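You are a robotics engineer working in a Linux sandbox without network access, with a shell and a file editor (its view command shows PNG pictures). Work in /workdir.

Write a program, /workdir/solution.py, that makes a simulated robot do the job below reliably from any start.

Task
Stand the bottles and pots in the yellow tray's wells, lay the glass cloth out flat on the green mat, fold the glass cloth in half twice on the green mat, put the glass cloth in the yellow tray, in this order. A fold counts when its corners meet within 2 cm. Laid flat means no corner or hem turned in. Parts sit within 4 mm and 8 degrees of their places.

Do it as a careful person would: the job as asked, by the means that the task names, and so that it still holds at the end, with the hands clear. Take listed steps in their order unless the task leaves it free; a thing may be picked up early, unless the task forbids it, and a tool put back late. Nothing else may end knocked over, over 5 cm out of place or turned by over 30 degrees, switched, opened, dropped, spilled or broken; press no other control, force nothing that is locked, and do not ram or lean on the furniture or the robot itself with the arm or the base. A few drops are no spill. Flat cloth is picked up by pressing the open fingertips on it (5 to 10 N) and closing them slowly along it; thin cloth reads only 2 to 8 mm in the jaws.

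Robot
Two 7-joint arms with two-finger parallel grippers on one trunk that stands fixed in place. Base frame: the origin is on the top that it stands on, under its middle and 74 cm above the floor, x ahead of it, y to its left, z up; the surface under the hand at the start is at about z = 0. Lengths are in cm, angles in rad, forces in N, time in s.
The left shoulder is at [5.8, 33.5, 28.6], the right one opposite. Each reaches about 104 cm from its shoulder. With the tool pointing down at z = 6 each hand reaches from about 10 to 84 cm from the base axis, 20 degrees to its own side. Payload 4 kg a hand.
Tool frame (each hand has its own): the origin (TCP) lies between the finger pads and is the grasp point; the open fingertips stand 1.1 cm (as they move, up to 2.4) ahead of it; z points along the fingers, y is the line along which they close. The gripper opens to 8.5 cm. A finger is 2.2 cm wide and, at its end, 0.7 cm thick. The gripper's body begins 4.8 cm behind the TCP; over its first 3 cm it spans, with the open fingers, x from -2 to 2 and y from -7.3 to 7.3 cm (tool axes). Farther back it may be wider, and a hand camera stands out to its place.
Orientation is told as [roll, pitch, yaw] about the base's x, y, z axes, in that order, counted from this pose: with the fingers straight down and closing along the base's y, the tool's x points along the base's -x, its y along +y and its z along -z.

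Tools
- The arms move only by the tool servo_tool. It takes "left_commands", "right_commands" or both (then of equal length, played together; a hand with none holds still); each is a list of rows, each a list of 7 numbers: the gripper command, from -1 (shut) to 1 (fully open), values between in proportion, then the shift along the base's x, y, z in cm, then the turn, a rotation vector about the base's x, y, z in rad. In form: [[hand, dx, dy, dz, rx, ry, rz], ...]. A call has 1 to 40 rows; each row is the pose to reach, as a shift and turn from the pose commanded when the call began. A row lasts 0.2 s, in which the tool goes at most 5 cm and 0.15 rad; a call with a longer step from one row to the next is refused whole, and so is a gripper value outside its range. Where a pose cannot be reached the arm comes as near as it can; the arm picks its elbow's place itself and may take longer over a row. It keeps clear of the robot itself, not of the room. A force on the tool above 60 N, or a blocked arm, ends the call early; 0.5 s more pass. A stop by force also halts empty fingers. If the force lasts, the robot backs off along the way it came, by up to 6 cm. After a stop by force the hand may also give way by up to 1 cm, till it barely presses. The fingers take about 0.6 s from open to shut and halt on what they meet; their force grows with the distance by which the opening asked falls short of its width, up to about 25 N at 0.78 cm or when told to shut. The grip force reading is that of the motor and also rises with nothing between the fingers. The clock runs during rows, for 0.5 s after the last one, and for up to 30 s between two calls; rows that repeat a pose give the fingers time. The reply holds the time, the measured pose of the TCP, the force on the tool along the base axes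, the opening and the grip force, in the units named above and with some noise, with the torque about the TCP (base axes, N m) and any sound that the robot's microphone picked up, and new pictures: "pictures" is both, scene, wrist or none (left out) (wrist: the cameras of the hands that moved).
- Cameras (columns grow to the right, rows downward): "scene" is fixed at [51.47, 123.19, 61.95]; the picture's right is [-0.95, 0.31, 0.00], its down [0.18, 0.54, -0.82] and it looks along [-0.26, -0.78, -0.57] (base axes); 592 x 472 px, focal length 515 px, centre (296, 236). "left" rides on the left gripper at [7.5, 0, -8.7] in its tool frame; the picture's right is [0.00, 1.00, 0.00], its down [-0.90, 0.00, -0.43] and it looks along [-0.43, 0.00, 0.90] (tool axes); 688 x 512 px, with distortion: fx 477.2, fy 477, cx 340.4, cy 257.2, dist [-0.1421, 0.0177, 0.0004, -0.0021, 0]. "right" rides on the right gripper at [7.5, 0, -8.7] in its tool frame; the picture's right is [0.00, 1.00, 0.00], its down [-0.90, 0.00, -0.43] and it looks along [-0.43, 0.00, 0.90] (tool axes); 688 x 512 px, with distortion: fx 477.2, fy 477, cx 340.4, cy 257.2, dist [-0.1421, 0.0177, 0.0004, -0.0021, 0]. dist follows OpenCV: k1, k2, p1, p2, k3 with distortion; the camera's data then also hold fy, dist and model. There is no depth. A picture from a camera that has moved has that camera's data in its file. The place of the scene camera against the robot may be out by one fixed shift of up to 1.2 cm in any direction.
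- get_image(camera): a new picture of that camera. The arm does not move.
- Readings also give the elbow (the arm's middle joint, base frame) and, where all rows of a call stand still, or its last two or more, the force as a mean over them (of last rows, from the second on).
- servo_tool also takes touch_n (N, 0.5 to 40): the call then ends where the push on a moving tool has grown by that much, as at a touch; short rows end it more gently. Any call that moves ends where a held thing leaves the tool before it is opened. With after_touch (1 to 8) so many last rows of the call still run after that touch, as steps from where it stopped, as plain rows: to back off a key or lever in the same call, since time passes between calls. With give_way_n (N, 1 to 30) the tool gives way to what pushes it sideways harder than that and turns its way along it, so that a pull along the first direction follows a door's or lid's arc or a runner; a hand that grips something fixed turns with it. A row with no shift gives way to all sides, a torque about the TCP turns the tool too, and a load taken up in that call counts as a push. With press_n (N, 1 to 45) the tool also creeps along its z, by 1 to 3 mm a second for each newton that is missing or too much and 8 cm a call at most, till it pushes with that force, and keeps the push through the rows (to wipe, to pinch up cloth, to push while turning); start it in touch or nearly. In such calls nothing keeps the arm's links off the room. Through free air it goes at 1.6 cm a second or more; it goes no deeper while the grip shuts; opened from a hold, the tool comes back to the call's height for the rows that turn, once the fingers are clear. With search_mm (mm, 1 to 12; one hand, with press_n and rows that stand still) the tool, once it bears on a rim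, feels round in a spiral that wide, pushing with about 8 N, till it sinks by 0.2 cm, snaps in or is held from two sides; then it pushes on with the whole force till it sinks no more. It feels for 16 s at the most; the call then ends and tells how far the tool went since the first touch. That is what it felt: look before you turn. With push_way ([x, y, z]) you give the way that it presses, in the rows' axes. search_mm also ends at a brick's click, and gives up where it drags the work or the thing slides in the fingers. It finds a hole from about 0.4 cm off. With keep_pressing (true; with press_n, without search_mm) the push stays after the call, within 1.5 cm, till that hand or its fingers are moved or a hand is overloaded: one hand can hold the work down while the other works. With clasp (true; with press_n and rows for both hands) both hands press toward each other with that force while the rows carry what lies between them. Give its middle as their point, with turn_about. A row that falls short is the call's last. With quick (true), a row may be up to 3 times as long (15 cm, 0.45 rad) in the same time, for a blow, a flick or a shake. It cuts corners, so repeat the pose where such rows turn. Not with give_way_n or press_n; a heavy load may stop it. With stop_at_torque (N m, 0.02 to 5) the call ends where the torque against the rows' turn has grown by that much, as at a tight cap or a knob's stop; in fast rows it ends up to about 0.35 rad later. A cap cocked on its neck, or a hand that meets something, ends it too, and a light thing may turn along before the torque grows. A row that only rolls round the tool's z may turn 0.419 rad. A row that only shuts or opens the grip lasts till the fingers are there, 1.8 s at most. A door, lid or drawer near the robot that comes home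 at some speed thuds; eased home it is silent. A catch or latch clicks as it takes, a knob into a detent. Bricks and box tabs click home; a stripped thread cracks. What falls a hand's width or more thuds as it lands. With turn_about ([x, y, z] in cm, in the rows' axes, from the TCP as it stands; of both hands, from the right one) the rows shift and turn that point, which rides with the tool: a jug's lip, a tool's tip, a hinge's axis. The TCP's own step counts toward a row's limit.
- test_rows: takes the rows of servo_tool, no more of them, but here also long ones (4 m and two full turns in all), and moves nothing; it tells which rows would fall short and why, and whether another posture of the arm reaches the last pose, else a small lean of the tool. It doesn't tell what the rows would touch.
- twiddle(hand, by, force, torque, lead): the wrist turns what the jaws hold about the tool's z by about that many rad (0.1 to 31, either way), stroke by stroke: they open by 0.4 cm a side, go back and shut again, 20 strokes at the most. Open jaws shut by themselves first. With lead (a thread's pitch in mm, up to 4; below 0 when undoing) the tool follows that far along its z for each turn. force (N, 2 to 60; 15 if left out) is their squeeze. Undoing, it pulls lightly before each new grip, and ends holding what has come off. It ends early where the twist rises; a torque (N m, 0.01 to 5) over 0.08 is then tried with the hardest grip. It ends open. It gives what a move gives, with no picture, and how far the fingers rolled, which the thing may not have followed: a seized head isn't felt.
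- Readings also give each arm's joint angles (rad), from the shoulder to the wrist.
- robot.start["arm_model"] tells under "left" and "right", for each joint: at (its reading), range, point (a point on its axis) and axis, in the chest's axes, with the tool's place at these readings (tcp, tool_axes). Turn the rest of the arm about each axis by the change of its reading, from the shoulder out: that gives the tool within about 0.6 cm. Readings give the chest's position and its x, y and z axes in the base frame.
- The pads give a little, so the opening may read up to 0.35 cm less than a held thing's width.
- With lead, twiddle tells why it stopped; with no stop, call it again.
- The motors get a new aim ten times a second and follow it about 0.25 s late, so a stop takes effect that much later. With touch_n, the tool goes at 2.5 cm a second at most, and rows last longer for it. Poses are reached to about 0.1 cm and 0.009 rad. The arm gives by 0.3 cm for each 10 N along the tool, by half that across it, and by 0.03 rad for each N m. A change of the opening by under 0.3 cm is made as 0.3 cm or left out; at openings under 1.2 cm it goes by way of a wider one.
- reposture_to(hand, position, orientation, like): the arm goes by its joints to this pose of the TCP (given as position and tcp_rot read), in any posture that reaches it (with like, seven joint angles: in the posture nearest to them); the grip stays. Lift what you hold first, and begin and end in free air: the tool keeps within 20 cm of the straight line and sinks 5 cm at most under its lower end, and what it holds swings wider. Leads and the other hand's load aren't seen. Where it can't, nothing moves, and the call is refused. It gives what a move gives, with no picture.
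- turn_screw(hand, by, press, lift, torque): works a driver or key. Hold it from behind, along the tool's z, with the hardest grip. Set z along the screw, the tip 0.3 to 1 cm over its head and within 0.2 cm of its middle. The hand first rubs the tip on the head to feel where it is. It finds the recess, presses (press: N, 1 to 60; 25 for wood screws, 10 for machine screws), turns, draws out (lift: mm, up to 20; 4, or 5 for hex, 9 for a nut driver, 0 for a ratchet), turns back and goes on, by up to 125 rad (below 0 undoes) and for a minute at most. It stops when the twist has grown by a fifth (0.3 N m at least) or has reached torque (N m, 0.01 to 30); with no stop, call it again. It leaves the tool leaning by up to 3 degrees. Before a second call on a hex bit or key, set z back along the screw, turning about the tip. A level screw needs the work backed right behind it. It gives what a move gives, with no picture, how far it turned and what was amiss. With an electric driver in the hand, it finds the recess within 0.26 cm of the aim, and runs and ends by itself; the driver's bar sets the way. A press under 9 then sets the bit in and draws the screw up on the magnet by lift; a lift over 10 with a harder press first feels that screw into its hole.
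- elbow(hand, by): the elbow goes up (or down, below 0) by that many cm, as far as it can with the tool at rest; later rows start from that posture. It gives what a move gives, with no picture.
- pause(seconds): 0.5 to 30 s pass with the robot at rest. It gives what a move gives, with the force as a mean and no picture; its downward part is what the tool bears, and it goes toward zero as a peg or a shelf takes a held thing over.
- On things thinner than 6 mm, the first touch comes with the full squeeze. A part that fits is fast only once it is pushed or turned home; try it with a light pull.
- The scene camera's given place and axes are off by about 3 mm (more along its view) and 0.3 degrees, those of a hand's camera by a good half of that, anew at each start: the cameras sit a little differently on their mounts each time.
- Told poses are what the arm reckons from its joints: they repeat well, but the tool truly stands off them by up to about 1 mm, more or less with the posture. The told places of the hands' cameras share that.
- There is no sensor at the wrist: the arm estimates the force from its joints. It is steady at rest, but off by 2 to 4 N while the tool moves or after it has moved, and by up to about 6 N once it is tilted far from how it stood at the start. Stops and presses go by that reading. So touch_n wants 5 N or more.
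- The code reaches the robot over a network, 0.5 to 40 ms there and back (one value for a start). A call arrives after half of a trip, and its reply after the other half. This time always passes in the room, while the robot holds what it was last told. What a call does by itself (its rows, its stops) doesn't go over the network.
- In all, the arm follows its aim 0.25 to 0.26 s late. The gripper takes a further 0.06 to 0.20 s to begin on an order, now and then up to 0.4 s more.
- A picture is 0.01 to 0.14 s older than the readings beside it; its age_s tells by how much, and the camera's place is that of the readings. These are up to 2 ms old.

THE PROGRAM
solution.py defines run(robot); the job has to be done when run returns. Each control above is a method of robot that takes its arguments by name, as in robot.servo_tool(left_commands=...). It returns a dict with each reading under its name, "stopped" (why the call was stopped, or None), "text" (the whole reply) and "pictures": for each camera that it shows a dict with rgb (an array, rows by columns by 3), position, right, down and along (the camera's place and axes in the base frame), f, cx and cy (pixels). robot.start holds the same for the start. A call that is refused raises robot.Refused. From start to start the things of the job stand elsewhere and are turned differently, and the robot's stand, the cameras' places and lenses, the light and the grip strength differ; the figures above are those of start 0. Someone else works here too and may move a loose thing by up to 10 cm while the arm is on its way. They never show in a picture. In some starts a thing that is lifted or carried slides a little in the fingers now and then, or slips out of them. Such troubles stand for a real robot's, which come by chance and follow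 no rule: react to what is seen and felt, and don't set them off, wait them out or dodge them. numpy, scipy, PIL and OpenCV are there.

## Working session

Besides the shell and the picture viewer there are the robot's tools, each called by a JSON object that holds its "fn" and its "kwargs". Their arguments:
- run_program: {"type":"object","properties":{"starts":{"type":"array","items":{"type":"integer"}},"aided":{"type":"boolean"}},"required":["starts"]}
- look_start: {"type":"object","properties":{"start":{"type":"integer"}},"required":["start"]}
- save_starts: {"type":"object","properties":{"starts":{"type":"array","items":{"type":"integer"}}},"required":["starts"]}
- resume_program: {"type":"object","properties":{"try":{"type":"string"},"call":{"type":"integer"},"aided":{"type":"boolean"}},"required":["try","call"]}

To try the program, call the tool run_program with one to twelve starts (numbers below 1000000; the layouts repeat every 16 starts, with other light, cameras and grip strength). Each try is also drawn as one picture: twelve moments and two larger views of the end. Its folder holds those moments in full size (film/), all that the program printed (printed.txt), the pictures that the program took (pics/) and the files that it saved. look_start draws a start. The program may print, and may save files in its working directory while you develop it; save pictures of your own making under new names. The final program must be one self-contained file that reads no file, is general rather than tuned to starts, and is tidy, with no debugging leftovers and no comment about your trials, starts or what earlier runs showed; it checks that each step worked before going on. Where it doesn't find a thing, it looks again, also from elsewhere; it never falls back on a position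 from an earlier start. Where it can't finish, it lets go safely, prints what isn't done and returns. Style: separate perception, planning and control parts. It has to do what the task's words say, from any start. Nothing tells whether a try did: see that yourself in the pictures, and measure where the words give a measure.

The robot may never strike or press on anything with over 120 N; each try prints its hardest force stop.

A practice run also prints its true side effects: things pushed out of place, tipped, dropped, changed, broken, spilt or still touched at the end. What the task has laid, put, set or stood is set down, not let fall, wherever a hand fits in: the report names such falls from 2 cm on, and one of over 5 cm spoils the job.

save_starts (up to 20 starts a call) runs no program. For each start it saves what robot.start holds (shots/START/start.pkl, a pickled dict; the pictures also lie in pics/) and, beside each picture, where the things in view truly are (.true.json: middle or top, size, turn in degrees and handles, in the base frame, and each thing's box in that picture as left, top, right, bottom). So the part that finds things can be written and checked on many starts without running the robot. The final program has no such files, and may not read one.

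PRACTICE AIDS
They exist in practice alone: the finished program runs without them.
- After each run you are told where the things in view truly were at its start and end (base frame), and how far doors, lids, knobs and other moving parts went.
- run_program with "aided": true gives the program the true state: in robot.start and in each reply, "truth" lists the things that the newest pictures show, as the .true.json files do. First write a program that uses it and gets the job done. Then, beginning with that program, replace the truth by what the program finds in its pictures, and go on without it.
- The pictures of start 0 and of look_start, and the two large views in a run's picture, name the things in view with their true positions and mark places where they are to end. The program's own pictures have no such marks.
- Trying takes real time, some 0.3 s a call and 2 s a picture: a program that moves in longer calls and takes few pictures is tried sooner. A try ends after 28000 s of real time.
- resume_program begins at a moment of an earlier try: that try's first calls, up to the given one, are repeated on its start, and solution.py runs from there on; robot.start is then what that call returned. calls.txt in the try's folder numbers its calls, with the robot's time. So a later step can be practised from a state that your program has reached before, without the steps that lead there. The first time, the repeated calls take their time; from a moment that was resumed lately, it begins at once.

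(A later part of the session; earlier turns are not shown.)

{"fn": "run_program", "kwargs": {"starts": [14,28,29,31,16,17,19,20,21,24,26,27], "aided": true}}

```text
start 14: the program ran to its end; ended at 1040 s after 498 calls; force stops 0; side effects: none; picture: runs/063_start14/film.png
truly, at the start (base frame, cm): resin bottle middle [13.0, 12.8, 4.1], turned 62.0 degrees; hardener bottle middle [0.9, 73.7, 3.3], turned -7.0 degrees; pigment pot middle [20.1, 7.9, 2.1], turned 178.0 degrees; gel coat pot middle [8.0, 71.8, 2.4], turned 155.0 degrees; glass cloth middle [32.5, 8.6, 1.7], its own corners [[25.0, 3.6, 0.3], [28.4, 15.6, 0.1], [25.8, 19.6, 1.8], [45.9, 2.6, 0.2]], 33% lying open; green mat top [23.5, 43.0, 0.3], turned -90.0 degrees; yellow tray top [32.1, 77.5, 0.4], turned -90.0 degrees; yellow tray middle [28.5, 77.5, 1.2], turned 90.0 degrees
truly, at the end (base frame, cm): resin bottle middle [18.1, 69.8, 4.5], turned -151.0 degrees; hardener bottle middle [18.3, 74.6, 3.7], turned 38.0 degrees; pigment pot middle [18.5, 79.1, 2.5], turned -47.0 degrees; gel coat pot middle [18.8, 84.9, 2.8], turned 140.0 degrees; glass cloth middle [32.5, 77.2, 0.7], its own corners [[24.5, 70.1, 0.8], [24.9, 70.8, 1.0], [24.7, 70.2, 0.5], [24.5, 70.1, 0.7]], 27% lying open; green mat top [23.5, 43.0, 0.3], turned -90.0 degrees; yellow tray top [32.8, 76.9, 0.4], turned -93.0 degrees; yellow tray middle [29.2, 77.1, 1.2], turned 87.0 degrees; brown mailer front wall middle [40.5, -46.0, 0.2], turned to 0.0 degrees (shut 90.0, open 0.0); brown mailer middle [32.0, -46.0, 0.2], turned 90.0 degrees; brown mailer right front ear middle [40.4, -34.6, 0.2], turned to -0.0 degrees (shut 90.0, open 0.0); brown mailer left front ear middle [40.4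, -57.4, 0.2], turned to -0.0 degrees (shut 90.0, open 0.0); brown mailer right outer wall middle [32.0, -33.5, 0.2], turned to -0.0 degrees (shut 90.0, open 0.0); brown mailer back wall middle [23.4, -46.0, 0.2], turned to -0.0 degrees (shut 90.0, open 0.0); brown mailer left outer wall middle [32.0, -58.5, 0.2], turned to -0.0 degrees (shut 90.0, open 0.0); brown mailer right wall top middle [32.0, -30.0, 0.2], turned to 0.0 degrees (shut 90.0, open 0.0)
truly, parts that move: brown mailer back wall turns from 90 (shut) to 0 (open) degrees: -0 at the start, -0 to -0 on the way, -0 at the end; brown mailer left back ear turns from 90 (shut) to 0 (open) degrees: 0 at the start, 0 to 0 on the way, 0 at the end; brown mailer lid turns from 90 (shut) to 0 (open) degrees: -0 at the start, -0 to -0 on the way, -0 at the end; brown mailer right lid wing turns from 90 (shut) to 0 (open) degrees: 0 at the start, 0 to 0 on the way, 0 at the end; brown mailer left lid wing turns from 90 (shut) to 0 (open) degrees: 0 at the start, 0 to 0 on the way, 0 at the end; brown mailer tuck flap turns from 90 (shut) to 0 (open) degrees: -0 at the start, -0 to -0 on the way, -0 at the end; brown mailer right outer wall turns from 90 (shut) to 0 (open) degrees: -0 at the start, -0 to -0 on the way, -0 at the end; brown mailer right wall top turns from 90 (shut) to 0 (open) degrees: 0 at the start, 0 to 0 on the way, 0 at the end

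start 28: the program ran to its end; ended at 1539 s after 668 calls; force stops 0; side effects: none; picture: runs/063_start28/film.png
truly, at the start (base frame, cm): resin bottle middle [16.7, 8.4, 4.1], turned 112.0 degrees; hardener bottle middle [10.3, 73.5, 3.3], turned -110.0 degrees; pigment pot middle [9.0, 11.5, 2.1], turned 106.0 degrees; gel coat pot middle [2.8, 74.5, 2.4], turned -83.0 degrees; glass cloth middle [31.7, 8.0, 1.9], its own corners [[23.5, 3.8, 0.2], [27.6, 13.9, 2.0], [26.4, 14.2, 1.0], [42.6, -0.2, 0.1]], 29% lying open; green mat top [23.5, 43.0, 0.3], turned -90.0 degrees; yellow tray top [32.1, 77.5, 0.4], turned -90.0 degrees; shackle pack middle [28.5, -15.0, 0.8], turned 5.0 degrees; yellow tray middle [28.5, 77.5, 1.2], turned 90.0 degrees
truly, at the end (base frame, cm): resin bottle middle [18.0, 69.7, 4.5], turned -114.0 degrees; hardener bottle middle [18.0, 74.5, 3.7], turned -50.0 degrees; pigment pot middle [18.0, 79.1, 2.5], turned -149.0 degrees; gel coat pot middle [18.0, 84.9, 2.8], turned -97.0 degrees; glass cloth middle [31.6, 77.8, 0.8], its own corners [[23.4, 71.1, 0.7], [23.8, 71.5, 1.4], [23.7, 71.4, 0.5], [23.6, 71.1, 0.5]], 26% lying open; green mat top [23.5, 43.0, 0.3], turned -90.0 degrees; yellow tray top [32.3, 77.5, 0.4], turned -90.0 degrees; yellow tray middle [28.7, 77.5, 1.2], turned 90.0 degrees; brown mailer front wall middle [40.5, -46.0, 0.2], turned to 0.0 degrees (shut 90.0, open 0.0); brown mailer middle [32.0, -46.0, 0.2], turned 90.0 degrees; brown mailer right front ear middle [40.4, -34.6, 0.2], turned to -0.0 degrees (shut 90.0, open 0.0); brown mailer left front ear middle [40.4, -57.4, 0.2], turned to -0.0 degrees (shut 90.0, open 0.0); brown mailer right outer wall middle [32.0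, -33.5, 0.2], turned to -0.0 degrees (shut 90.0, open 0.0); brown mailer back wall middle [23.4, -46.0, 0.2], turned to -0.0 degrees (shut 90.0, open 0.0); brown mailer left outer wall middle [32.0, -58.5, 0.2], turned to -0.0 degrees (shut 90.0, open 0.0); brown mailer right wall top middle [32.0, -30.0, 0.2], turned to 0.0 degrees (shut 90.0, open 0.0)
truly, parts that move: brown mailer right inner wall turns from 90 (shut) to 0 (open) degrees: 0 at the start, 0 to 0 on the way, 0 at the end; brown mailer right wall top turns from 90 (shut) to 0 (open) degrees: 0 at the start, 0 to 0 on the way, 0 at the end; brown mailer right outer wall turns from 90 (shut) to 0 (open) degrees: -0 at the start, -0 to -0 on the way, -0 at the end; brown mailer right back ear turns from 90 (shut) to 0 (open) degrees: 0 at the start, 0 to 0 on the way, 0 at the end; brown mailer back wall turns from 90 (shut) to 0 (open) degrees: -0 at the start, -0 to -0 on the way, -0 at the end; brown mailer lid turns from 90 (shut) to 0 (open) degrees: -0 at the start, -0 to -0 on the way, -0 at the end; brown mailer right lid wing turns from 90 (shut) to 0 (open) degrees: 0 at the start, 0 to 0 on the way, 0 at the end; brown mailer tuck flap turns from 90 (shut) to 0 (open) degrees: -0 at the start, -0 to -0 on the way, -0 at the end

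start 29: the program ran to its end; ended at 1496 s after 679 calls; force stops 0; side effects: none; picture: runs/063_start29/film.png
truly, at the start (base frame, cm): resin bottle middle [13.1, 1.8, 4.1], turned 10.0 degrees; hardener bottle middle [-1.5, 76.4, 3.3], turned 62.0 degrees; pigment pot middle [5.7, 10.4, 2.1], turned -71.0 degrees; gel coat pot middle [6.6, 83.9, 2.4], turned -43.0 degrees; glass cloth middle [33.6, 8.7, 2.0], its own corners [[31.4, 5.5, 1.4], [30.2, 15.8, 0.1], [27.4, 11.5, 3.3], [43.5, -0.2, 0.2]], 23% lying open; green mat top [23.5, 43.0, 0.3], turned -90.0 degrees; yellow tray top [32.1, 77.5, 0.4], turned -90.0 degrees; shackle pack middle [28.5, -15.0, 0.8], turned 5.0 degrees; brown mailer right inner wall middle [32.0, -26.6, 0.2], turned to 0.0 degrees (shut 90.0, open 0.0); yellow tray middle [28.5, 77.5, 1.2], turned 90.0 degrees
truly, at the end (base frame, cm): resin bottle middle [17.9, 69.6, 4.5], turned 131.0 degrees; hardener bottle middle [18.0, 74.6, 3.7], turned 42.0 degrees; pigment pot middle [17.9, 78.9, 2.5], turned 3.0 degrees; gel coat pot middle [18.0, 84.8, 2.8], turned -58.0 degrees; glass cloth middle [25.7, 35.9, 0.8], its own corners [[18.2, 44.0, 1.6], [19.4, 43.8, 0.8], [18.2, 42.4, 0.4], [20.0, 44.7, 1.0]], 26% lying open; green mat top [23.5, 43.0, 0.3], turned -90.0 degrees; yellow tray top [32.3, 77.4, 0.4], turned -90.0 degrees; repair kit leaflet middle [-10.5, 45.8, 13.3], turned 90.0 degrees; yellow tray middle [28.7, 77.4, 1.2], turned 90.0 degrees; shackle pack middle [28.5, -15.0, 0.8], turned 5.0 degrees
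truly, parts that move: brown mailer right inner wall turns from 90 (shut) to 0 (open) degrees: 0 at the start, 0 to 0 on the way, 0 at the end; brown mailer right outer wall turns from 90 (shut) to 0 (open) degrees: -0 at the start, -0 to -0 on the way, -0 at the end; brown mailer right wall top turns from 90 (shut) to 0 (open) degrees: 0 at the start, 0 to 0 on the way, 0 at the end; brown mailer right back ear turns from 90 (shut) to 0 (open) degrees: 0 at the start, 0 to 0 on the way, 0 at the end; brown mailer lid turns from 90 (shut) to 0 (open) degrees: -0 at the start, -0 to -0 on the way, -0 at the end; brown mailer right lid wing turns from 90 (shut) to 0 (open) degrees: 0 at the start, 0 to 0 on the way, 0 at the end; brown mailer tuck flap turns from 90 (shut) to 0 (open) degrees: -0 at the start, -0 to -0 on the way, -0 at the end; brown mailer left outer wall turns from 90 (shut) to 0 (open) degrees: -0 at the start, -0 to -0 on the way, -0 at the end

start 31: the program ran to its end; ended at 882 s after 400 calls; force stops 0; side effects: none; picture: runs/063_start31/film.png
truly, at the start (base frame, cm): resin bottle middle [18.2, 7.1, 4.1], turned 148.0 degrees; hardener bottle middle [9.0, 68.1, 3.3], turned -128.0 degrees; pigment pot middle [1.6, 20.5, 2.1], turned -29.0 degrees; gel coat pot middle [0.6, 81.5, 2.4], turned -64.0 degrees; glass cloth middle [32.5, 8.6, 1.7], its own corners [[25.0, 3.6, 0.3], [28.4, 15.6, 0.1], [25.8, 19.6, 1.8], [45.9, 2.6, 0.2]], 33% lying open; yellow tray top [32.1, 77.5, 0.4], turned -90.0 degrees; shackle pack middle [28.5, -15.0, 0.8], turned 5.0 degrees; yellow tray middle [28.5, 77.5, 1.2], turned 90.0 degrees; brown mailer right inner wall middle [32.0, -26.6, 0.2], turned to 0.0 degrees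 (shut 90.0, open 0.0)
truly, at the end (base frame, cm): resin bottle middle [17.7, 69.9, 4.5], turned -77.0 degrees; hardener bottle middle [17.7, 74.9, 3.7], turned -114.0 degrees; pigment pot middle [17.7, 79.4, 2.5], turned 136.0 degrees; gel coat pot middle [17.8, 85.2, 2.8], turned -79.0 degrees; glass cloth middle [32.0, 77.6, 0.8], its own corners [[24.9, 69.7, 1.0], [25.0, 69.9, 0.5], [25.2, 69.9, 0.8], [24.9, 69.8, 0.9]], 26% lying open; green mat top [23.5, 43.0, 0.3], turned -90.0 degrees; yellow tray top [32.1, 77.6, 0.4], turned -90.0 degrees; yellow tray middle [28.5, 77.6, 1.2], turned 90.0 degrees; brown mailer front wall middle [40.5, -46.0, 0.2], turned to 0.0 degrees (shut 90.0, open 0.0); brown mailer middle [32.0, -46.0, 0.2], turned 90.0 degrees; brown mailer right front ear middle [40.4, -34.6, 0.2], turned to -0.0 degrees (shut 90.0, open 0.0); brown mailer left front ear middle [40.4, -57.4, 0.2], turned to -0.0 degrees (shut 90.0, open 0.0); brown mailer right outer wall middle [32.0, -33.5, 0.2], turned to -0.0 degrees (shut 90.0, open 0.0); brown mailer back wall middle [23.4, -46.0, 0.2], turned to -0.0 degrees (shut 90.0, open 0.0); brown mailer left outer wall middle [32.0, -58.5, 0.2], turned to -0.0 degrees (shut 90.0, open 0.0); brown mailer right wall top middle [32.0, -30.0, 0.2], turned to 0.0 degrees (shut 90.0, open 0.0)
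truly, parts that move: brown mailer right inner wall turns from 90 (shut) to 0 (open) degrees: 0 at the start, 0 to 0 on the way, 0 at the end; brown mailer right front ear turns from 90 (shut) to 0 (open) degrees: -0 at the start, -0 to -0 on the way, -0 at the end; brown mailer right wall top turns from 90 (shut) to 0 (open) degrees: 0 at the start, 0 to 0 on the way, 0 at the end; brown mailer right outer wall turns from 90 (shut) to 0 (open) degrees: -0 at the start, -0 to -0 on the way, -0 at the end; brown mailer front wall turns from 90 (shut) to 0 (open) degrees: 0 at the start, 0 to 0 on the way, 0 at the end; brown mailer right back ear turns from 90 (shut) to 0 (open) degrees: 0 at the start, 0 to 0 on the way, 0 at the end; brown mailer back wall turns from 90 (shut) to 0 (open) degrees: -0 at the start, -0 to -0 on the way, -0 at the end; brown mailer left front ear turns from 90 (shut) to 0 (open) degrees: -0 at the start, -0 to -0 on the way, -0 at the end

start 16: the program ran to its end; ended at 1740 s after 735 calls; force stops 0; side effects: none; picture: runs/063_start16/film.png
truly, at the start (base frame, cm): resin bottle middle [4.3, 13.6, 4.1], turned 131.0 degrees; hardener bottle middle [0.7, 56.9, 3.3], turned 13.0 degrees; pigment pot middle [11.6, 15.8, 2.1], turned -127.0 degrees; gel coat pot middle [5.5, 73.2, 2.4], turned -13.0 degrees; glass cloth middle [31.0, 5.8, 2.0], its own corners [[25.6, 0.7, 0.9], [28.2, 13.8, 0.1], [24.0, 10.5, 3.4], [41.3, -0.9, 0.1]], 27% lying open; green mat top [23.5, 43.0, 0.3], turned -90.0 degrees; yellow tray top [32.1, 77.5, 0.4], turned -90.0 degrees; shackle pack middle [28.5, -15.0, 0.8], turned 5.0 degrees; yellow tray middle [28.5, 77.5, 1.2], turned 90.0 degrees; brown mailer right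 inner wall middle [32.0, -26.6, 0.2], turned to 0.0 degrees (shut 90.0, open 0.0); brown mailer right wall top middle [32.0, -30.0, 0.2], turned to 0.0 degrees (shut 90.0, open 0.0)
truly, at the end (base frame, cm): resin bottle middle [17.8, 69.9, 4.5], turned -140.0 degrees; hardener bottle middle [17.8, 74.8, 3.7], turned 73.0 degrees; pigment pot middle [17.9, 79.4, 2.5], turned 20.0 degrees; gel coat pot middle [17.9, 85.2, 2.8], turned -28.0 degrees; glass cloth middle [26.2, 38.6, 0.5], its own corners [[8.9, 26.3, 0.6], [13.9, 55.8, 0.4], [44.1, 51.4, 0.4], [38.1, 22.1, 1.2]], 95% lying open; green mat top [23.5, 43.0, 0.3], turned -90.0 degrees; yellow tray top [32.2, 77.6, 0.4], turned -90.0 degrees; yellow tray middle [28.6, 77.6, 1.2], turned 90.0 degrees; repair kit leaflet middle [-12.4, 46.0, 13.3], turned 90.0 degrees; shackle pack middle [28.5, -15.0, 0.8], turned 5.0 degrees
truly, parts that move: brown mailer right inner wall turns from 90 (shut) to 0 (open) degrees: 0 at the start, 0 to 0 on the way, 0 at the end; brown mailer right wall top turns from 90 (shut) to 0 (open) degrees: 0 at the start, 0 to 0 on the way, 0 at the end; brown mailer right front ear turns from 90 (shut) to 0 (open) degrees: -0 at the start, -0 to -0 on the way, -0 at the end; brown mailer right outer wall turns from 90 (shut) to 0 (open) degrees: -0 at the start, -0 to -0 on the way, -0 at the end; brown mailer front wall turns from 90 (shut) to 0 (open) degrees: 0 at the start, 0 to 0 on the way, 0 at the end; brown mailer right back ear turns from 90 (shut) to 0 (open) degrees: 0 at the start, 0 to 0 on the way, 0 at the end; brown mailer left front ear turns from 90 (shut) to 0 (open) degrees: -0 at the start, -0 to -0 on the way, -0 at the end; brown mailer back wall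 turns from 90 (shut) to 0 (open) degrees: -0 at the start, -0 to -0 on the way, -0 at the end

start 17: the program ran to its end; ended at 998 s after 440 calls; force stops 0; side effects: none; picture: runs/063_start17/film.png
truly, at the start (base frame, cm): resin bottle middle [14.8, 6.8, 4.1], turned -178.0 degrees; hardener bottle middle [5.7, 73.2, 3.3], turned -74.0 degrees; pigment pot middle [15.4, 0.3, 2.1], turned -79.0 degrees; gel coat pot middle [3.6, 65.6, 2.4], turned -173.0 degrees; glass cloth middle [33.6, 1.9, 2.0], its own corners [[30.5, -3.0, 1.8], [30.4, 8.2, 1.0], [27.1, 5.4, 2.8], [44.3, -7.6, 0.2]], 25% lying open; green mat top [23.5, 38.0, 0.3], turned -90.0 degrees; yellow tray top [32.1, 72.5, 0.4], turned -90.0 degrees; yellow tray middle [28.5, 72.5, 1.2], turned 90.0 degrees; shackle pack middle [28.5, -20.0, 0.8], turned 5.0 degrees
truly, at the end (base frame, cm): resin bottle middle [18.0, 64.7, 4.5], turned -28.0 degrees; hardener bottle middle [18.1, 69.7, 3.7], turned -89.0 degrees; pigment pot middle [18.1, 74.1, 2.5], turned 71.0 degrees; gel coat pot middle [18.2, 80.0, 2.8], turned 172.0 degrees; glass cloth middle [32.1, 72.6, 0.8], its own corners [[24.2, 65.1, 0.6], [24.5, 65.8, 1.2], [24.7, 65.2, 0.5], [24.6, 65.3, 0.5]], 26% lying open; green mat top [23.5, 38.0, 0.3], turned -90.0 degrees; yellow tray top [32.5, 72.4, 0.4], turned -90.0 degrees; yellow tray middle [28.9, 72.5, 1.2], turned 90.0 degrees; brown mailer right front ear middle [40.4, -39.6, 0.2], turned to -0.0 degrees (shut 90.0, open 0.0); brown mailer front wall middle [40.5, -51.0, 0.2], turned to 0.0 degrees (shut 90.0, open 0.0); brown mailer middle [32.0, -51.0, 0.2], turned 90.0 degrees; brown mailer right outer wall middle [32.0, -38.5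, 0.2], turned to -0.0 degrees (shut 90.0, open 0.0); brown mailer right wall top middle [32.0, -35.0, 0.2], turned to 0.0 degrees (shut 90.0, open 0.0); brown mailer right inner wall middle [32.0, -31.6, 0.2], turned to 0.0 degrees (shut 90.0, open 0.0); brown mailer right back ear middle [23.6, -39.6, 0.2], turned to 0.0 degrees (shut 90.0, open 0.0); brown mailer back wall middle [23.4, -51.0, 0.2], turned to -0.0 degrees (shut 90.0, open 0.0)
truly, parts that move: brown mailer right outer wall turns from 90 (shut) to 0 (open) degrees: -0 at the start, -0 to -0 on the way, -0 at the end; brown mailer right wall top turns from 90 (shut) to 0 (open) degrees: 0 at the start, 0 to 0 on the way, 0 at the end; brown mailer right inner wall turns from 90 (shut) to 0 (open) degrees: 0 at the start, 0 to 0 on the way, 0 at the end; brown mailer right back ear turns from 90 (shut) to 0 (open) degrees: 0 at the start, 0 to 0 on the way, 0 at the end; brown mailer right lid wing turns from 90 (shut) to 0 (open) degrees: 0 at the start, 0 to 0 on the way, 0 at the end; brown mailer lid turns from 90 (shut) to 0 (open) degrees: -0 at the start, -0 to -0 on the way, -0 at the end; brown mailer tuck flap turns from 90 (shut) to 0 (open) degrees: -0 at the start, -0 to -0 on the way, -0 at the end; brown mailer right front ear turns from 90 (shut) to 0 (open) degrees: -0 at the start, -0 to -0 on the way, -0 at the end

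start 19: the program ran to its end; ended at 1023 s after 471 calls; force stops 0; side effects: none; picture: runs/063_start19/film.png
truly, at the start (base frame, cm): hardener bottle middle [8.4, 80.3, 3.3], turned -158.0 degrees; pigment pot middle [7.2, 8.8, 2.1], turned -90.0 degrees; gel coat pot middle [6.5, 71.9, 2.4], turned 96.0 degrees; glass cloth middle [32.7, 0.8, 1.8], its own corners [[25.9, -3.9, 0.1], [28.5, 6.7, 1.3], [24.4, 4.7, 2.7], [43.7, -3.9, 0.1]], 29% lying open; yellow tray top [32.1, 77.5, 0.4], turned -90.0 degrees; shackle pack middle [28.5, -15.0, 0.8], turned 5.0 degrees; brown mailer right inner wall middle [32.0, -26.6, 0.2], turned to 0.0 degrees (shut 90.0, open 0.0); yellow tray middle [28.5, 77.5, 1.2], turned 90.0 degrees
truly, at the end (base frame, cm): resin bottle middle [17.9, 69.5, 4.5], turned 176.0 degrees; hardener bottle middle [18.0, 74.5, 3.7], turned 176.0 degrees; pigment pot middle [18.1, 78.9, 2.5], turned -23.0 degrees; gel coat pot middle [18.0, 84.8, 2.8], turned 82.0 degrees; glass cloth middle [32.2, 77.3, 0.8], its own corners [[24.8, 70.0, 1.4], [24.9, 69.8, 0.8], [24.8, 69.7, 0.9], [26.1, 71.5, 1.0]], 25% lying open; green mat top [23.5, 43.0, 0.3], turned -90.0 degrees; yellow tray top [32.4, 77.2, 0.4], turned -90.0 degrees; yellow tray middle [28.8, 77.2, 1.2], turned 90.0 degrees; brown mailer front wall middle [40.5, -46.0, 0.2], turned to 0.0 degrees (shut 90.0, open 0.0); brown mailer middle [32.0, -46.0, 0.2], turned 90.0 degrees; brown mailer right front ear middle [40.4, -34.6, 0.2], turned to -0.0 degrees (shut 90.0, open 0.0); brown mailer left front ear middle [40.4, -57.4, 0.2], turned to -0.0 degrees (shut 90.0, open 0.0); brown mailer right outer wall middle [32.0, -33.5, 0.2], turned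 to -0.0 degrees (shut 90.0, open 0.0); brown mailer back wall middle [23.4, -46.0, 0.2], turned to -0.0 degrees (shut 90.0, open 0.0); brown mailer left outer wall middle [32.0, -58.5, 0.2], turned to -0.0 degrees (shut 90.0, open 0.0); brown mailer right wall top middle [32.0, -30.0, 0.2], turned to 0.0 degrees (shut 90.0, open 0.0)
truly, parts that move: brown mailer right inner wall turns from 90 (shut) to 0 (open) degrees: 0 at the start, 0 to 0 on the way, 0 at the end; brown mailer front wall turns from 90 (shut) to 0 (open) degrees: 0 at the start, 0 to 0 on the way, 0 at the end; brown mailer right front ear turns from 90 (shut) to 0 (open) degrees: -0 at the start, -0 to -0 on the way, -0 at the end; brown mailer left front ear turns from 90 (shut) to 0 (open) degrees: -0 at the start, -0 to -0 on the way, -0 at the end; brown mailer right outer wall turns from 90 (shut) to 0 (open) degrees: -0 at the start, -0 to -0 on the way, -0 at the end; brown mailer left outer wall turns from 90 (shut) to 0 (open) degrees: -0 at the start, -0 to -0 on the way, -0 at the end; brown mailer left wall top turns from 90 (shut) to 0 (open) degrees: 0 at the start, 0 to 0 on the way, 0 at the end; brown mailer left inner wall turns from 90 (shut) to 0 (open) degrees: 0 at the start, 0 to 0 on the way, 0 at the end

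start 20: the program ran to its end; ended at 1584 s after 677 calls; force stops 0; side effects: none; picture: runs/063_start20/film.png
truly, at the start (base frame, cm): resin bottle middle [20.3, 8.0, 4.1], turned -17.0 degrees; hardener bottle middle [9.9, 84.8, 3.3], turned 24.0 degrees; pigment pot middle [14.9, 17.2, 2.1], turned -111.0 degrees; gel coat pot middle [1.2, 88.1, 2.4], turned 87.0 degrees; glass cloth middle [31.0, 4.6, 1.5], its own corners [[25.4, -1.8, 1.3], [23.1, 9.2, 0.1], [27.2, 10.6, 0.8], [48.0, -1.9, 0.0]], 41% lying open; green mat top [23.5, 43.0, 0.3], turned -90.0 degrees; yellow tray top [32.1, 77.5, 0.4], turned -90.0 degrees; yellow tray middle [28.5, 77.5, 1.2], turned 90.0 degrees
truly, at the end (base frame, cm): resin bottle middle [18.2, 69.8, 4.5], turned 118.0 degrees; hardener bottle middle [18.3, 74.7, 3.7], turned 68.0 degrees; pigment pot middle [18.3, 79.2, 2.5], turned 23.0 degrees; gel coat pot middle [18.4, 85.1, 2.8], turned 72.0 degrees; glass cloth middle [28.3, -1.6, 0.7], its own corners [[17.1, -7.7, 1.0], [15.6, 4.3, 0.1], [26.5, -5.1, 0.1], [45.6, -6.4, 2.1]], 45% lying open; green mat top [23.5, 43.0, 0.3], turned -90.0 degrees; yellow tray top [32.6, 77.5, 0.4], turned -90.0 degrees; shackle pack middle [28.5, -15.0, 0.8], turned 5.0 degrees; brown mailer right inner wall middle [32.0, -26.6, 0.2], turned to 0.0 degrees (shut 90.0, open 0.0); brown mailer right wall top middle [32.0, -30.0, 0.2], turned to 0.0 degrees (shut 90.0, open 0.0); brown mailer right front ear middle [40.4, -34.6, 0.2], turned to -0.0 degrees (shut 90.0, open 0.0); brown mailer right lid wing middle [15.0, -35.5, 0.2], turned to 0.0 degrees (shut 90.0, open 0.0); brown mailer right back ear middle [23.6, -34.6, 0.2], turned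 to 0.0 degrees (shut 90.0, open 0.0); brown mailer right outer wall middle [32.0, -33.5, 0.2], turned to -0.0 degrees (shut 90.0, open 0.0); brown mailer lid middle [15.0, -46.0, 0.2], turned to -0.0 degrees (shut 90.0, open 0.0); brown mailer front wall middle [40.5, -46.0, 0.2], turned to 0.0 degrees (shut 90.0, open 0.0)
truly, parts that move: brown mailer right front ear turns from 90 (shut) to 0 (open) degrees: -0 at the start, -0 to -0 on the way, -0 at the end; brown mailer right outer wall turns from 90 (shut) to 0 (open) degrees: -0 at the start, -0 to -0 on the way, -0 at the end; brown mailer front wall turns from 90 (shut) to 0 (open) degrees: 0 at the start, 0 to 0 on the way, 0 at the end; brown mailer right back ear turns from 90 (shut) to 0 (open) degrees: 0 at the start, 0 to 0 on the way, 0 at the end; brown mailer back wall turns from 90 (shut) to 0 (open) degrees: -0 at the start, -0 to -0 on the way, -0 at the end; brown mailer left outer wall turns from 90 (shut) to 0 (open) degrees: -0 at the start, -0 to -0 on the way, -0 at the end; brown mailer left back ear turns from 90 (shut) to 0 (open) degrees: 0 at the start, 0 to 0 on the way, 0 at the end; brown mailer lid turns from 90 (shut) to 0 (open) degrees: -0 at the start, -0 to -0 on the way, -0 at the end

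start 21: the program ran to its end; ended at 1308 s after 559 calls; force stops 1, the hardest at 60 N; side effects: none; picture: runs/063_start21/film.png
truly, at the start (base frame, cm): resin bottle middle [16.9, 12.1, 4.1], turned 111.0 degrees; hardener bottle middle [8.8, 62.7, 3.3], turned -131.0 degrees; pigment pot middle [7.8, 10.8, 2.1], turned -74.0 degrees; gel coat pot middle [6.8, 78.8, 2.4], turned 139.0 degrees; glass cloth middle [30.2, 3.5, 1.7], its own corners [[26.4, 1.2, 2.8], [26.2, 9.3, 1.5], [26.7, 8.5, 1.8], [39.9, -8.0, 0.1]], 28% lying open; green mat top [23.5, 38.0, 0.3], turned -90.0 degrees; yellow tray top [32.1, 72.5, 0.4], turned -90.0 degrees; yellow tray middle [28.5, 72.5, 1.2], turned 90.0 degrees; shackle pack middle [28.5, -20.0, 0.8], turned 5.0 degrees
truly, at the end (base frame, cm): resin bottle middle [17.8, 64.9, 4.5], turned -115.0 degrees; hardener bottle middle [17.7, 69.8, 3.7], turned -116.0 degrees; pigment pot middle [17.7, 74.3, 2.5], turned 36.0 degrees; gel coat pot middle [17.8, 79.9, 2.8], turned 124.0 degrees; glass cloth middle [33.7, 33.3, 0.5], its own corners [[49.6, 40.1, -0.1], [49.0, 40.1, -0.9], [17.8, 40.9, 0.4], [18.2, 40.8, 0.5]], 52% lying open; green mat top [23.5, 38.0, 0.3], turned -90.0 degrees; yellow tray top [32.1, 72.6, 0.4], turned -90.0 degrees; yellow tray middle [28.5, 72.6, 1.2], turned 90.0 degrees
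truly, parts that move: brown mailer right inner wall turns from 90 (shut) to 0 (open) degrees: 0 at the start, 0 to 0 on the way, 0 at the end; brown mailer right outer wall turns from 90 (shut) to 0 (open) degrees: -0 at the start, -0 to -0 on the way, -0 at the end; brown mailer right wall top turns from 90 (shut) to 0 (open) degrees: 0 at the start, 0 to 0 on the way, 0 at the end; brown mailer right back ear turns from 90 (shut) to 0 (open) degrees: 0 at the start, 0 to 0 on the way, 0 at the end; brown mailer right lid wing turns from 90 (shut) to 0 (open) degrees: 0 at the start, 0 to 0 on the way, 0 at the end; brown mailer lid turns from 90 (shut) to 0 (open) degrees: -0 at the start, -0 to -0 on the way, -0 at the end; brown mailer tuck flap turns from 90 (shut) to 0 (open) degrees: -0 at the start, -0 to -0 on the way, -0 at the end; brown mailer right front ear turns from 90 (shut) to 0 (open) degrees: -0 at the start, -0 to -0 on the way, -0 at the end

start 24: the program ran to its end; ended at 969 s after 465 calls; force stops 0; side effects: none; picture: runs/063_start24/film.png
truly, at the start (base frame, cm): resin bottle middle [11.9, 6.4, 4.1], turned -32.0 degrees; hardener bottle middle [2.3, 62.8, 3.3], turned 168.0 degrees; pigment pot middle [11.1, -7.1, 2.1], turned -35.0 degrees; gel coat pot middle [3.3, 73.3, 2.4], turned 174.0 degrees; glass cloth middle [31.3, -8.6, 2.0], its own corners [[29.1, -13.3, 0.4], [26.6, -1.1, 0.1], [24.0, -1.6, 2.0], [42.7, -14.5, 0.1]], 25% lying open; green mat top [23.5, 33.0, 0.3], turned -90.0 degrees; yellow tray top [32.1, 67.5, 0.4], turned -90.0 degrees; yellow tray middle [28.5, 67.5, 1.2], turned 90.0 degrees; shackle pack middle [28.5, -25.0, 0.8], turned 5.0 degrees
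truly, at the end (base frame, cm): resin bottle middle [17.9, 59.7, 4.5], turned 133.0 degrees; hardener bottle middle [17.8, 64.7, 3.7], turned 154.0 degrees; pigment pot middle [17.9, 69.1, 2.5], turned 114.0 degrees; gel coat pot middle [17.9, 74.9, 2.8], turned 159.0 degrees; glass cloth middle [32.1, 67.8, 0.8], its own corners [[24.4, 60.8, 0.9], [24.5, 60.7, 0.5], [24.9, 60.1, 0.6], [24.8, 60.2, 0.5]], 26% lying open; green mat top [23.5, 33.0, 0.3], turned -90.0 degrees; yellow tray top [32.2, 67.5, 0.4], turned -90.0 degrees; yellow tray middle [28.6, 67.5, 1.2], turned 90.0 degrees; brown mailer right front ear middle [40.4, -44.6, 0.2], turned to -0.0 degrees (shut 90.0, open 0.0); brown mailer right outer wall middle [32.0, -43.5, 0.2], turned to -0.0 degrees (shut 90.0, open 0.0); brown mailer right wall top middle [32.0, -40.0, 0.2], turned to 0.0 degrees (shut 90.0, open 0.0); brown mailer right inner wall middle [32.0, -36.6, 0.2], turned to 0.0 degrees (shut 90.0, open 0.0); brown mailer front wall middle [40.5, -56.0, 0.2], turned to 0.0 degrees (shut 90.0, open 0.0); brown mailer middle [32.0, -56.0, 0.2], turned 90.0 degrees; brown mailer right back ear middle [23.6, -44.6, 0.2], turned to 0.0 degrees (shut 90.0, open 0.0); brown mailer back wall middle [23.4, -56.0, 0.2], turned to -0.0 degrees (shut 90.0, open 0.0)
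truly, parts that move: brown mailer right inner wall turns from 90 (shut) to 0 (open) degrees: 0 at the start, 0 to 0 on the way, 0 at the end; brown mailer right lid wing turns from 90 (shut) to 0 (open) degrees: 0 at the start, 0 to 0 on the way, 0 at the end; brown mailer right outer wall turns from 90 (shut) to 0 (open) degrees: -0 at the start, -0 to -0 on the way, -0 at the end; brown mailer right wall top turns from 90 (shut) to 0 (open) degrees: 0 at the start, 0 to 0 on the way, 0 at the end; brown mailer right back ear turns from 90 (shut) to 0 (open) degrees: 0 at the start, 0 to 0 on the way, 0 at the end; brown mailer lid turns from 90 (shut) to 0 (open) degrees: -0 at the start, -0 to -0 on the way, -0 at the end; brown mailer tuck flap turns from 90 (shut) to 0 (open) degrees: -0 at the start, -0 to -0 on the way, -0 at the end; brown mailer right front ear turns from 90 (shut) to 0 (open) degrees: -0 at the start, -0 to -0 on the way, -0 at the end

start 26: the program ran to its end; ended at 1570 s after 726 calls; force stops 0; side effects: none; picture: runs/063_start26/film.png
truly, at the start (base frame, cm): resin bottle middle [5.9, 11.5, 4.1], turned -166.0 degrees; hardener bottle middle [2.1, 68.6, 3.3], turned -91.0 degrees; pigment pot middle [8.2, -1.4, 2.1], turned -117.0 degrees; gel coat pot middle [0.6, 76.5, 2.4], turned 42.0 degrees; glass cloth middle [26.4, 0.5, 2.3], its own corners [[24.6, -4.8, 0.5], [25.6, 6.6, 0.1], [19.8, 4.3, 3.9], [36.8, -10.2, 0.1]], 24% lying open; green mat top [18.5, 38.0, 0.3], turned -90.0 degrees; yellow tray top [27.1, 72.5, 0.4], turned -90.0 degrees; shackle pack middle [23.5, -20.0, 0.8], turned 5.0 degrees; yellow tray middle [23.5, 72.5, 1.2], turned 90.0 degrees; brown mailer right inner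 wall middle [27.0, -31.6, 0.2], turned to 0.0 degrees (shut 90.0, open 0.0)
truly, at the end (base frame, cm): resin bottle middle [12.7, 65.0, 4.5], turned -92.0 degrees; hardener bottle middle [12.8, 69.9, 3.7], turned -106.0 degrees; pigment pot middle [12.8, 74.5, 2.5], turned -27.0 degrees; gel coat pot middle [12.9, 80.2, 2.8], turned 13.0 degrees; glass cloth middle [29.7, 33.4, 0.4], its own corners [[44.3, 40.0, -2.4], [14.7, 41.3, 0.4], [14.4, 41.5, 0.8], [45.3, 40.1, 0.4]], 49% lying open; green mat top [18.5, 38.0, 0.3], turned -90.0 degrees; yellow tray top [27.1, 72.6, 0.4], turned -91.0 degrees; brown mailer right front ear middle [35.4, -39.6, 0.2], turned to -0.0 degrees (shut 90.0, open 0.0); brown mailer front wall middle [35.5, -51.0, 0.2], turned to 0.0 degrees (shut 90.0, open 0.0); brown mailer middle [27.0, -51.0, 0.2], turned 90.0 degrees; brown mailer right outer wall middle [27.0, -38.5, 0.2], turned to -0.0 degrees (shut 90.0, open 0.0); brown mailer right wall top middle [27.0, -35.0, 0.2], turned to 0.0 degrees (shut 90.0, open 0.0); brown mailer right inner wall middle [27.0, -31.6, 0.2], turned to 0.0 degrees (shut 90.0, open 0.0); brown mailer left front ear middle [35.4, -62.4, 0.2], turned to -0.0 degrees (shut 90.0, open 0.0); brown mailer right back ear middle [18.6, -39.6, 0.2], turned to 0.0 degrees (shut 90.0, open 0.0); brown mailer back wall middle [18.4, -51.0, 0.2], turned to -0.0 degrees (shut 90.0, open 0.0)
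truly, parts that move: brown mailer right inner wall turns from 90 (shut) to 0 (open) degrees: 0 at the start, 0 to 0 on the way, 0 at the end; brown mailer right front ear turns from 90 (shut) to 0 (open) degrees: -0 at the start, -0 to -0 on the way, -0 at the end; brown mailer front wall turns from 90 (shut) to 0 (open) degrees: 0 at the start, 0 to 0 on the way, 0 at the end; brown mailer right outer wall turns from 90 (shut) to 0 (open) degrees: -0 at the start, -0 to -0 on the way, -0 at the end; brown mailer left front ear turns from 90 (shut) to 0 (open) degrees: -0 at the start, -0 to -0 on the way, -0 at the end; brown mailer right back ear turns from 90 (shut) to 0 (open) degrees: 0 at the start, 0 to 0 on the way, 0 at the end; brown mailer back wall turns from 90 (shut) to 0 (open) degrees: -0 at the start, -0 to -0 on the way, -0 at the end; brown mailer left outer wall turns from 90 (shut) to 0 (open) degrees: -0 at the start, -0 to -0 on the way, -0 at the end

start 27: the program ran to its end; ended at 1309 s after 601 calls; force stops 0; side effects: none; picture: runs/063_start27/film.png
truly, at the start (base frame, cm): resin bottle middle [2.2, 13.0, 4.1], turned 144.0 degrees; hardener bottle middle [2.0, 65.3, 3.3], turned 77.0 degrees; pigment pot middle [17.8, -5.2, 2.1], turned -151.0 degrees; gel coat pot middle [8.0, 75.4, 2.4], turned 80.0 degrees; glass cloth middle [29.2, 3.0, 1.8], its own corners [[29.3, -3.6, 0.1], [24.1, 11.2, 0.1], [23.5, 7.6, 1.8], [38.2, -7.5, 0.1]], 25% lying open; green mat top [23.5, 43.0, 0.3], turned -90.0 degrees; yellow tray top [32.1, 77.5, 0.4], turned -90.0 degrees; shackle pack middle [28.5, -15.0, 0.8], turned 5.0 degrees; brown mailer right inner wall middle [32.0, -26.6, 0.2], turned to 0.0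 degrees (shut 90.0, open 0.0)
truly, at the end (base frame, cm): resin bottle middle [18.1, 69.5, 4.5], turned 175.0 degrees; hardener bottle middle [18.1, 74.4, 3.7], turned 17.0 degrees; pigment pot middle [18.1, 78.9, 2.5], turned -1.0 degrees; gel coat pot middle [18.1, 84.7, 2.8], turned 65.0 degrees; glass cloth middle [31.8, 77.6, 0.8], its own corners [[24.6, 69.9, 0.7], [24.6, 71.1, 1.7], [23.8, 70.8, 0.5], [24.0, 71.1, 0.6]], 27% lying open; green mat top [23.5, 43.0, 0.3], turned -90.0 degrees; yellow tray top [32.4, 77.4, 0.4], turned -90.0 degrees; yellow tray middle [28.8, 77.4, 1.2], turned 90.0 degrees; brown mailer front wall middle [40.5, -46.0, 0.2], turned to 0.0 degrees (shut 90.0, open 0.0); brown mailer middle [32.0, -46.0, 0.2], turned 90.0 degrees; brown mailer right front ear middle [40.4, -34.6, 0.2], turned to -0.0 degrees (shut 90.0, open 0.0); brown mailer left front ear middle [40.4, -57.4, 0.2], turned to -0.0 degrees (shut 90.0, open 0.0); brown mailer right outer wall middle [32.0, -33.5, 0.2], turned to -0.0 degrees (shut 90.0, open 0.0); brown mailer back wall middle [23.4, -46.0, 0.2], turned to -0.0 degrees (shut 90.0, open 0.0); brown mailer left outer wall middle [32.0, -58.5, 0.2], turned to -0.0 degrees (shut 90.0, open 0.0); brown mailer right wall top middle [32.0, -30.0, 0.2], turned to 0.0 degrees (shut 90.0, open 0.0)
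truly, parts that move: brown mailer right inner wall turns from 90 (shut) to 0 (open) degrees: 0 at the start, 0 to 0 on the way, 0 at the end; brown mailer right outer wall turns from 90 (shut) to 0 (open) degrees: -0 at the start, -0 to -0 on the way, -0 at the end; brown mailer back wall turns from 90 (shut) to 0 (open) degrees: -0 at the start, -0 to -0 on the way, -0 at the end; brown mailer right wall top turns from 90 (shut) to 0 (open) degrees: 0 at the start, 0 to 0 on the way, 0 at the end; brown mailer right back ear turns from 90 (shut) to 0 (open) degrees: 0 at the start, 0 to 0 on the way, 0 at the end; brown mailer lid turns from 90 (shut) to 0 (open) degrees: -0 at the start, -0 to -0 on the way, -0 at the end; brown mailer right lid wing turns from 90 (shut) to 0 (open) degrees: 0 at the start, 0 to 0 on the way, 0 at the end; brown mailer tuck flap turns from 90 (shut) to 0 (open) degrees: -0 at the start, -0 to -0 on the way, -0 at the end
```

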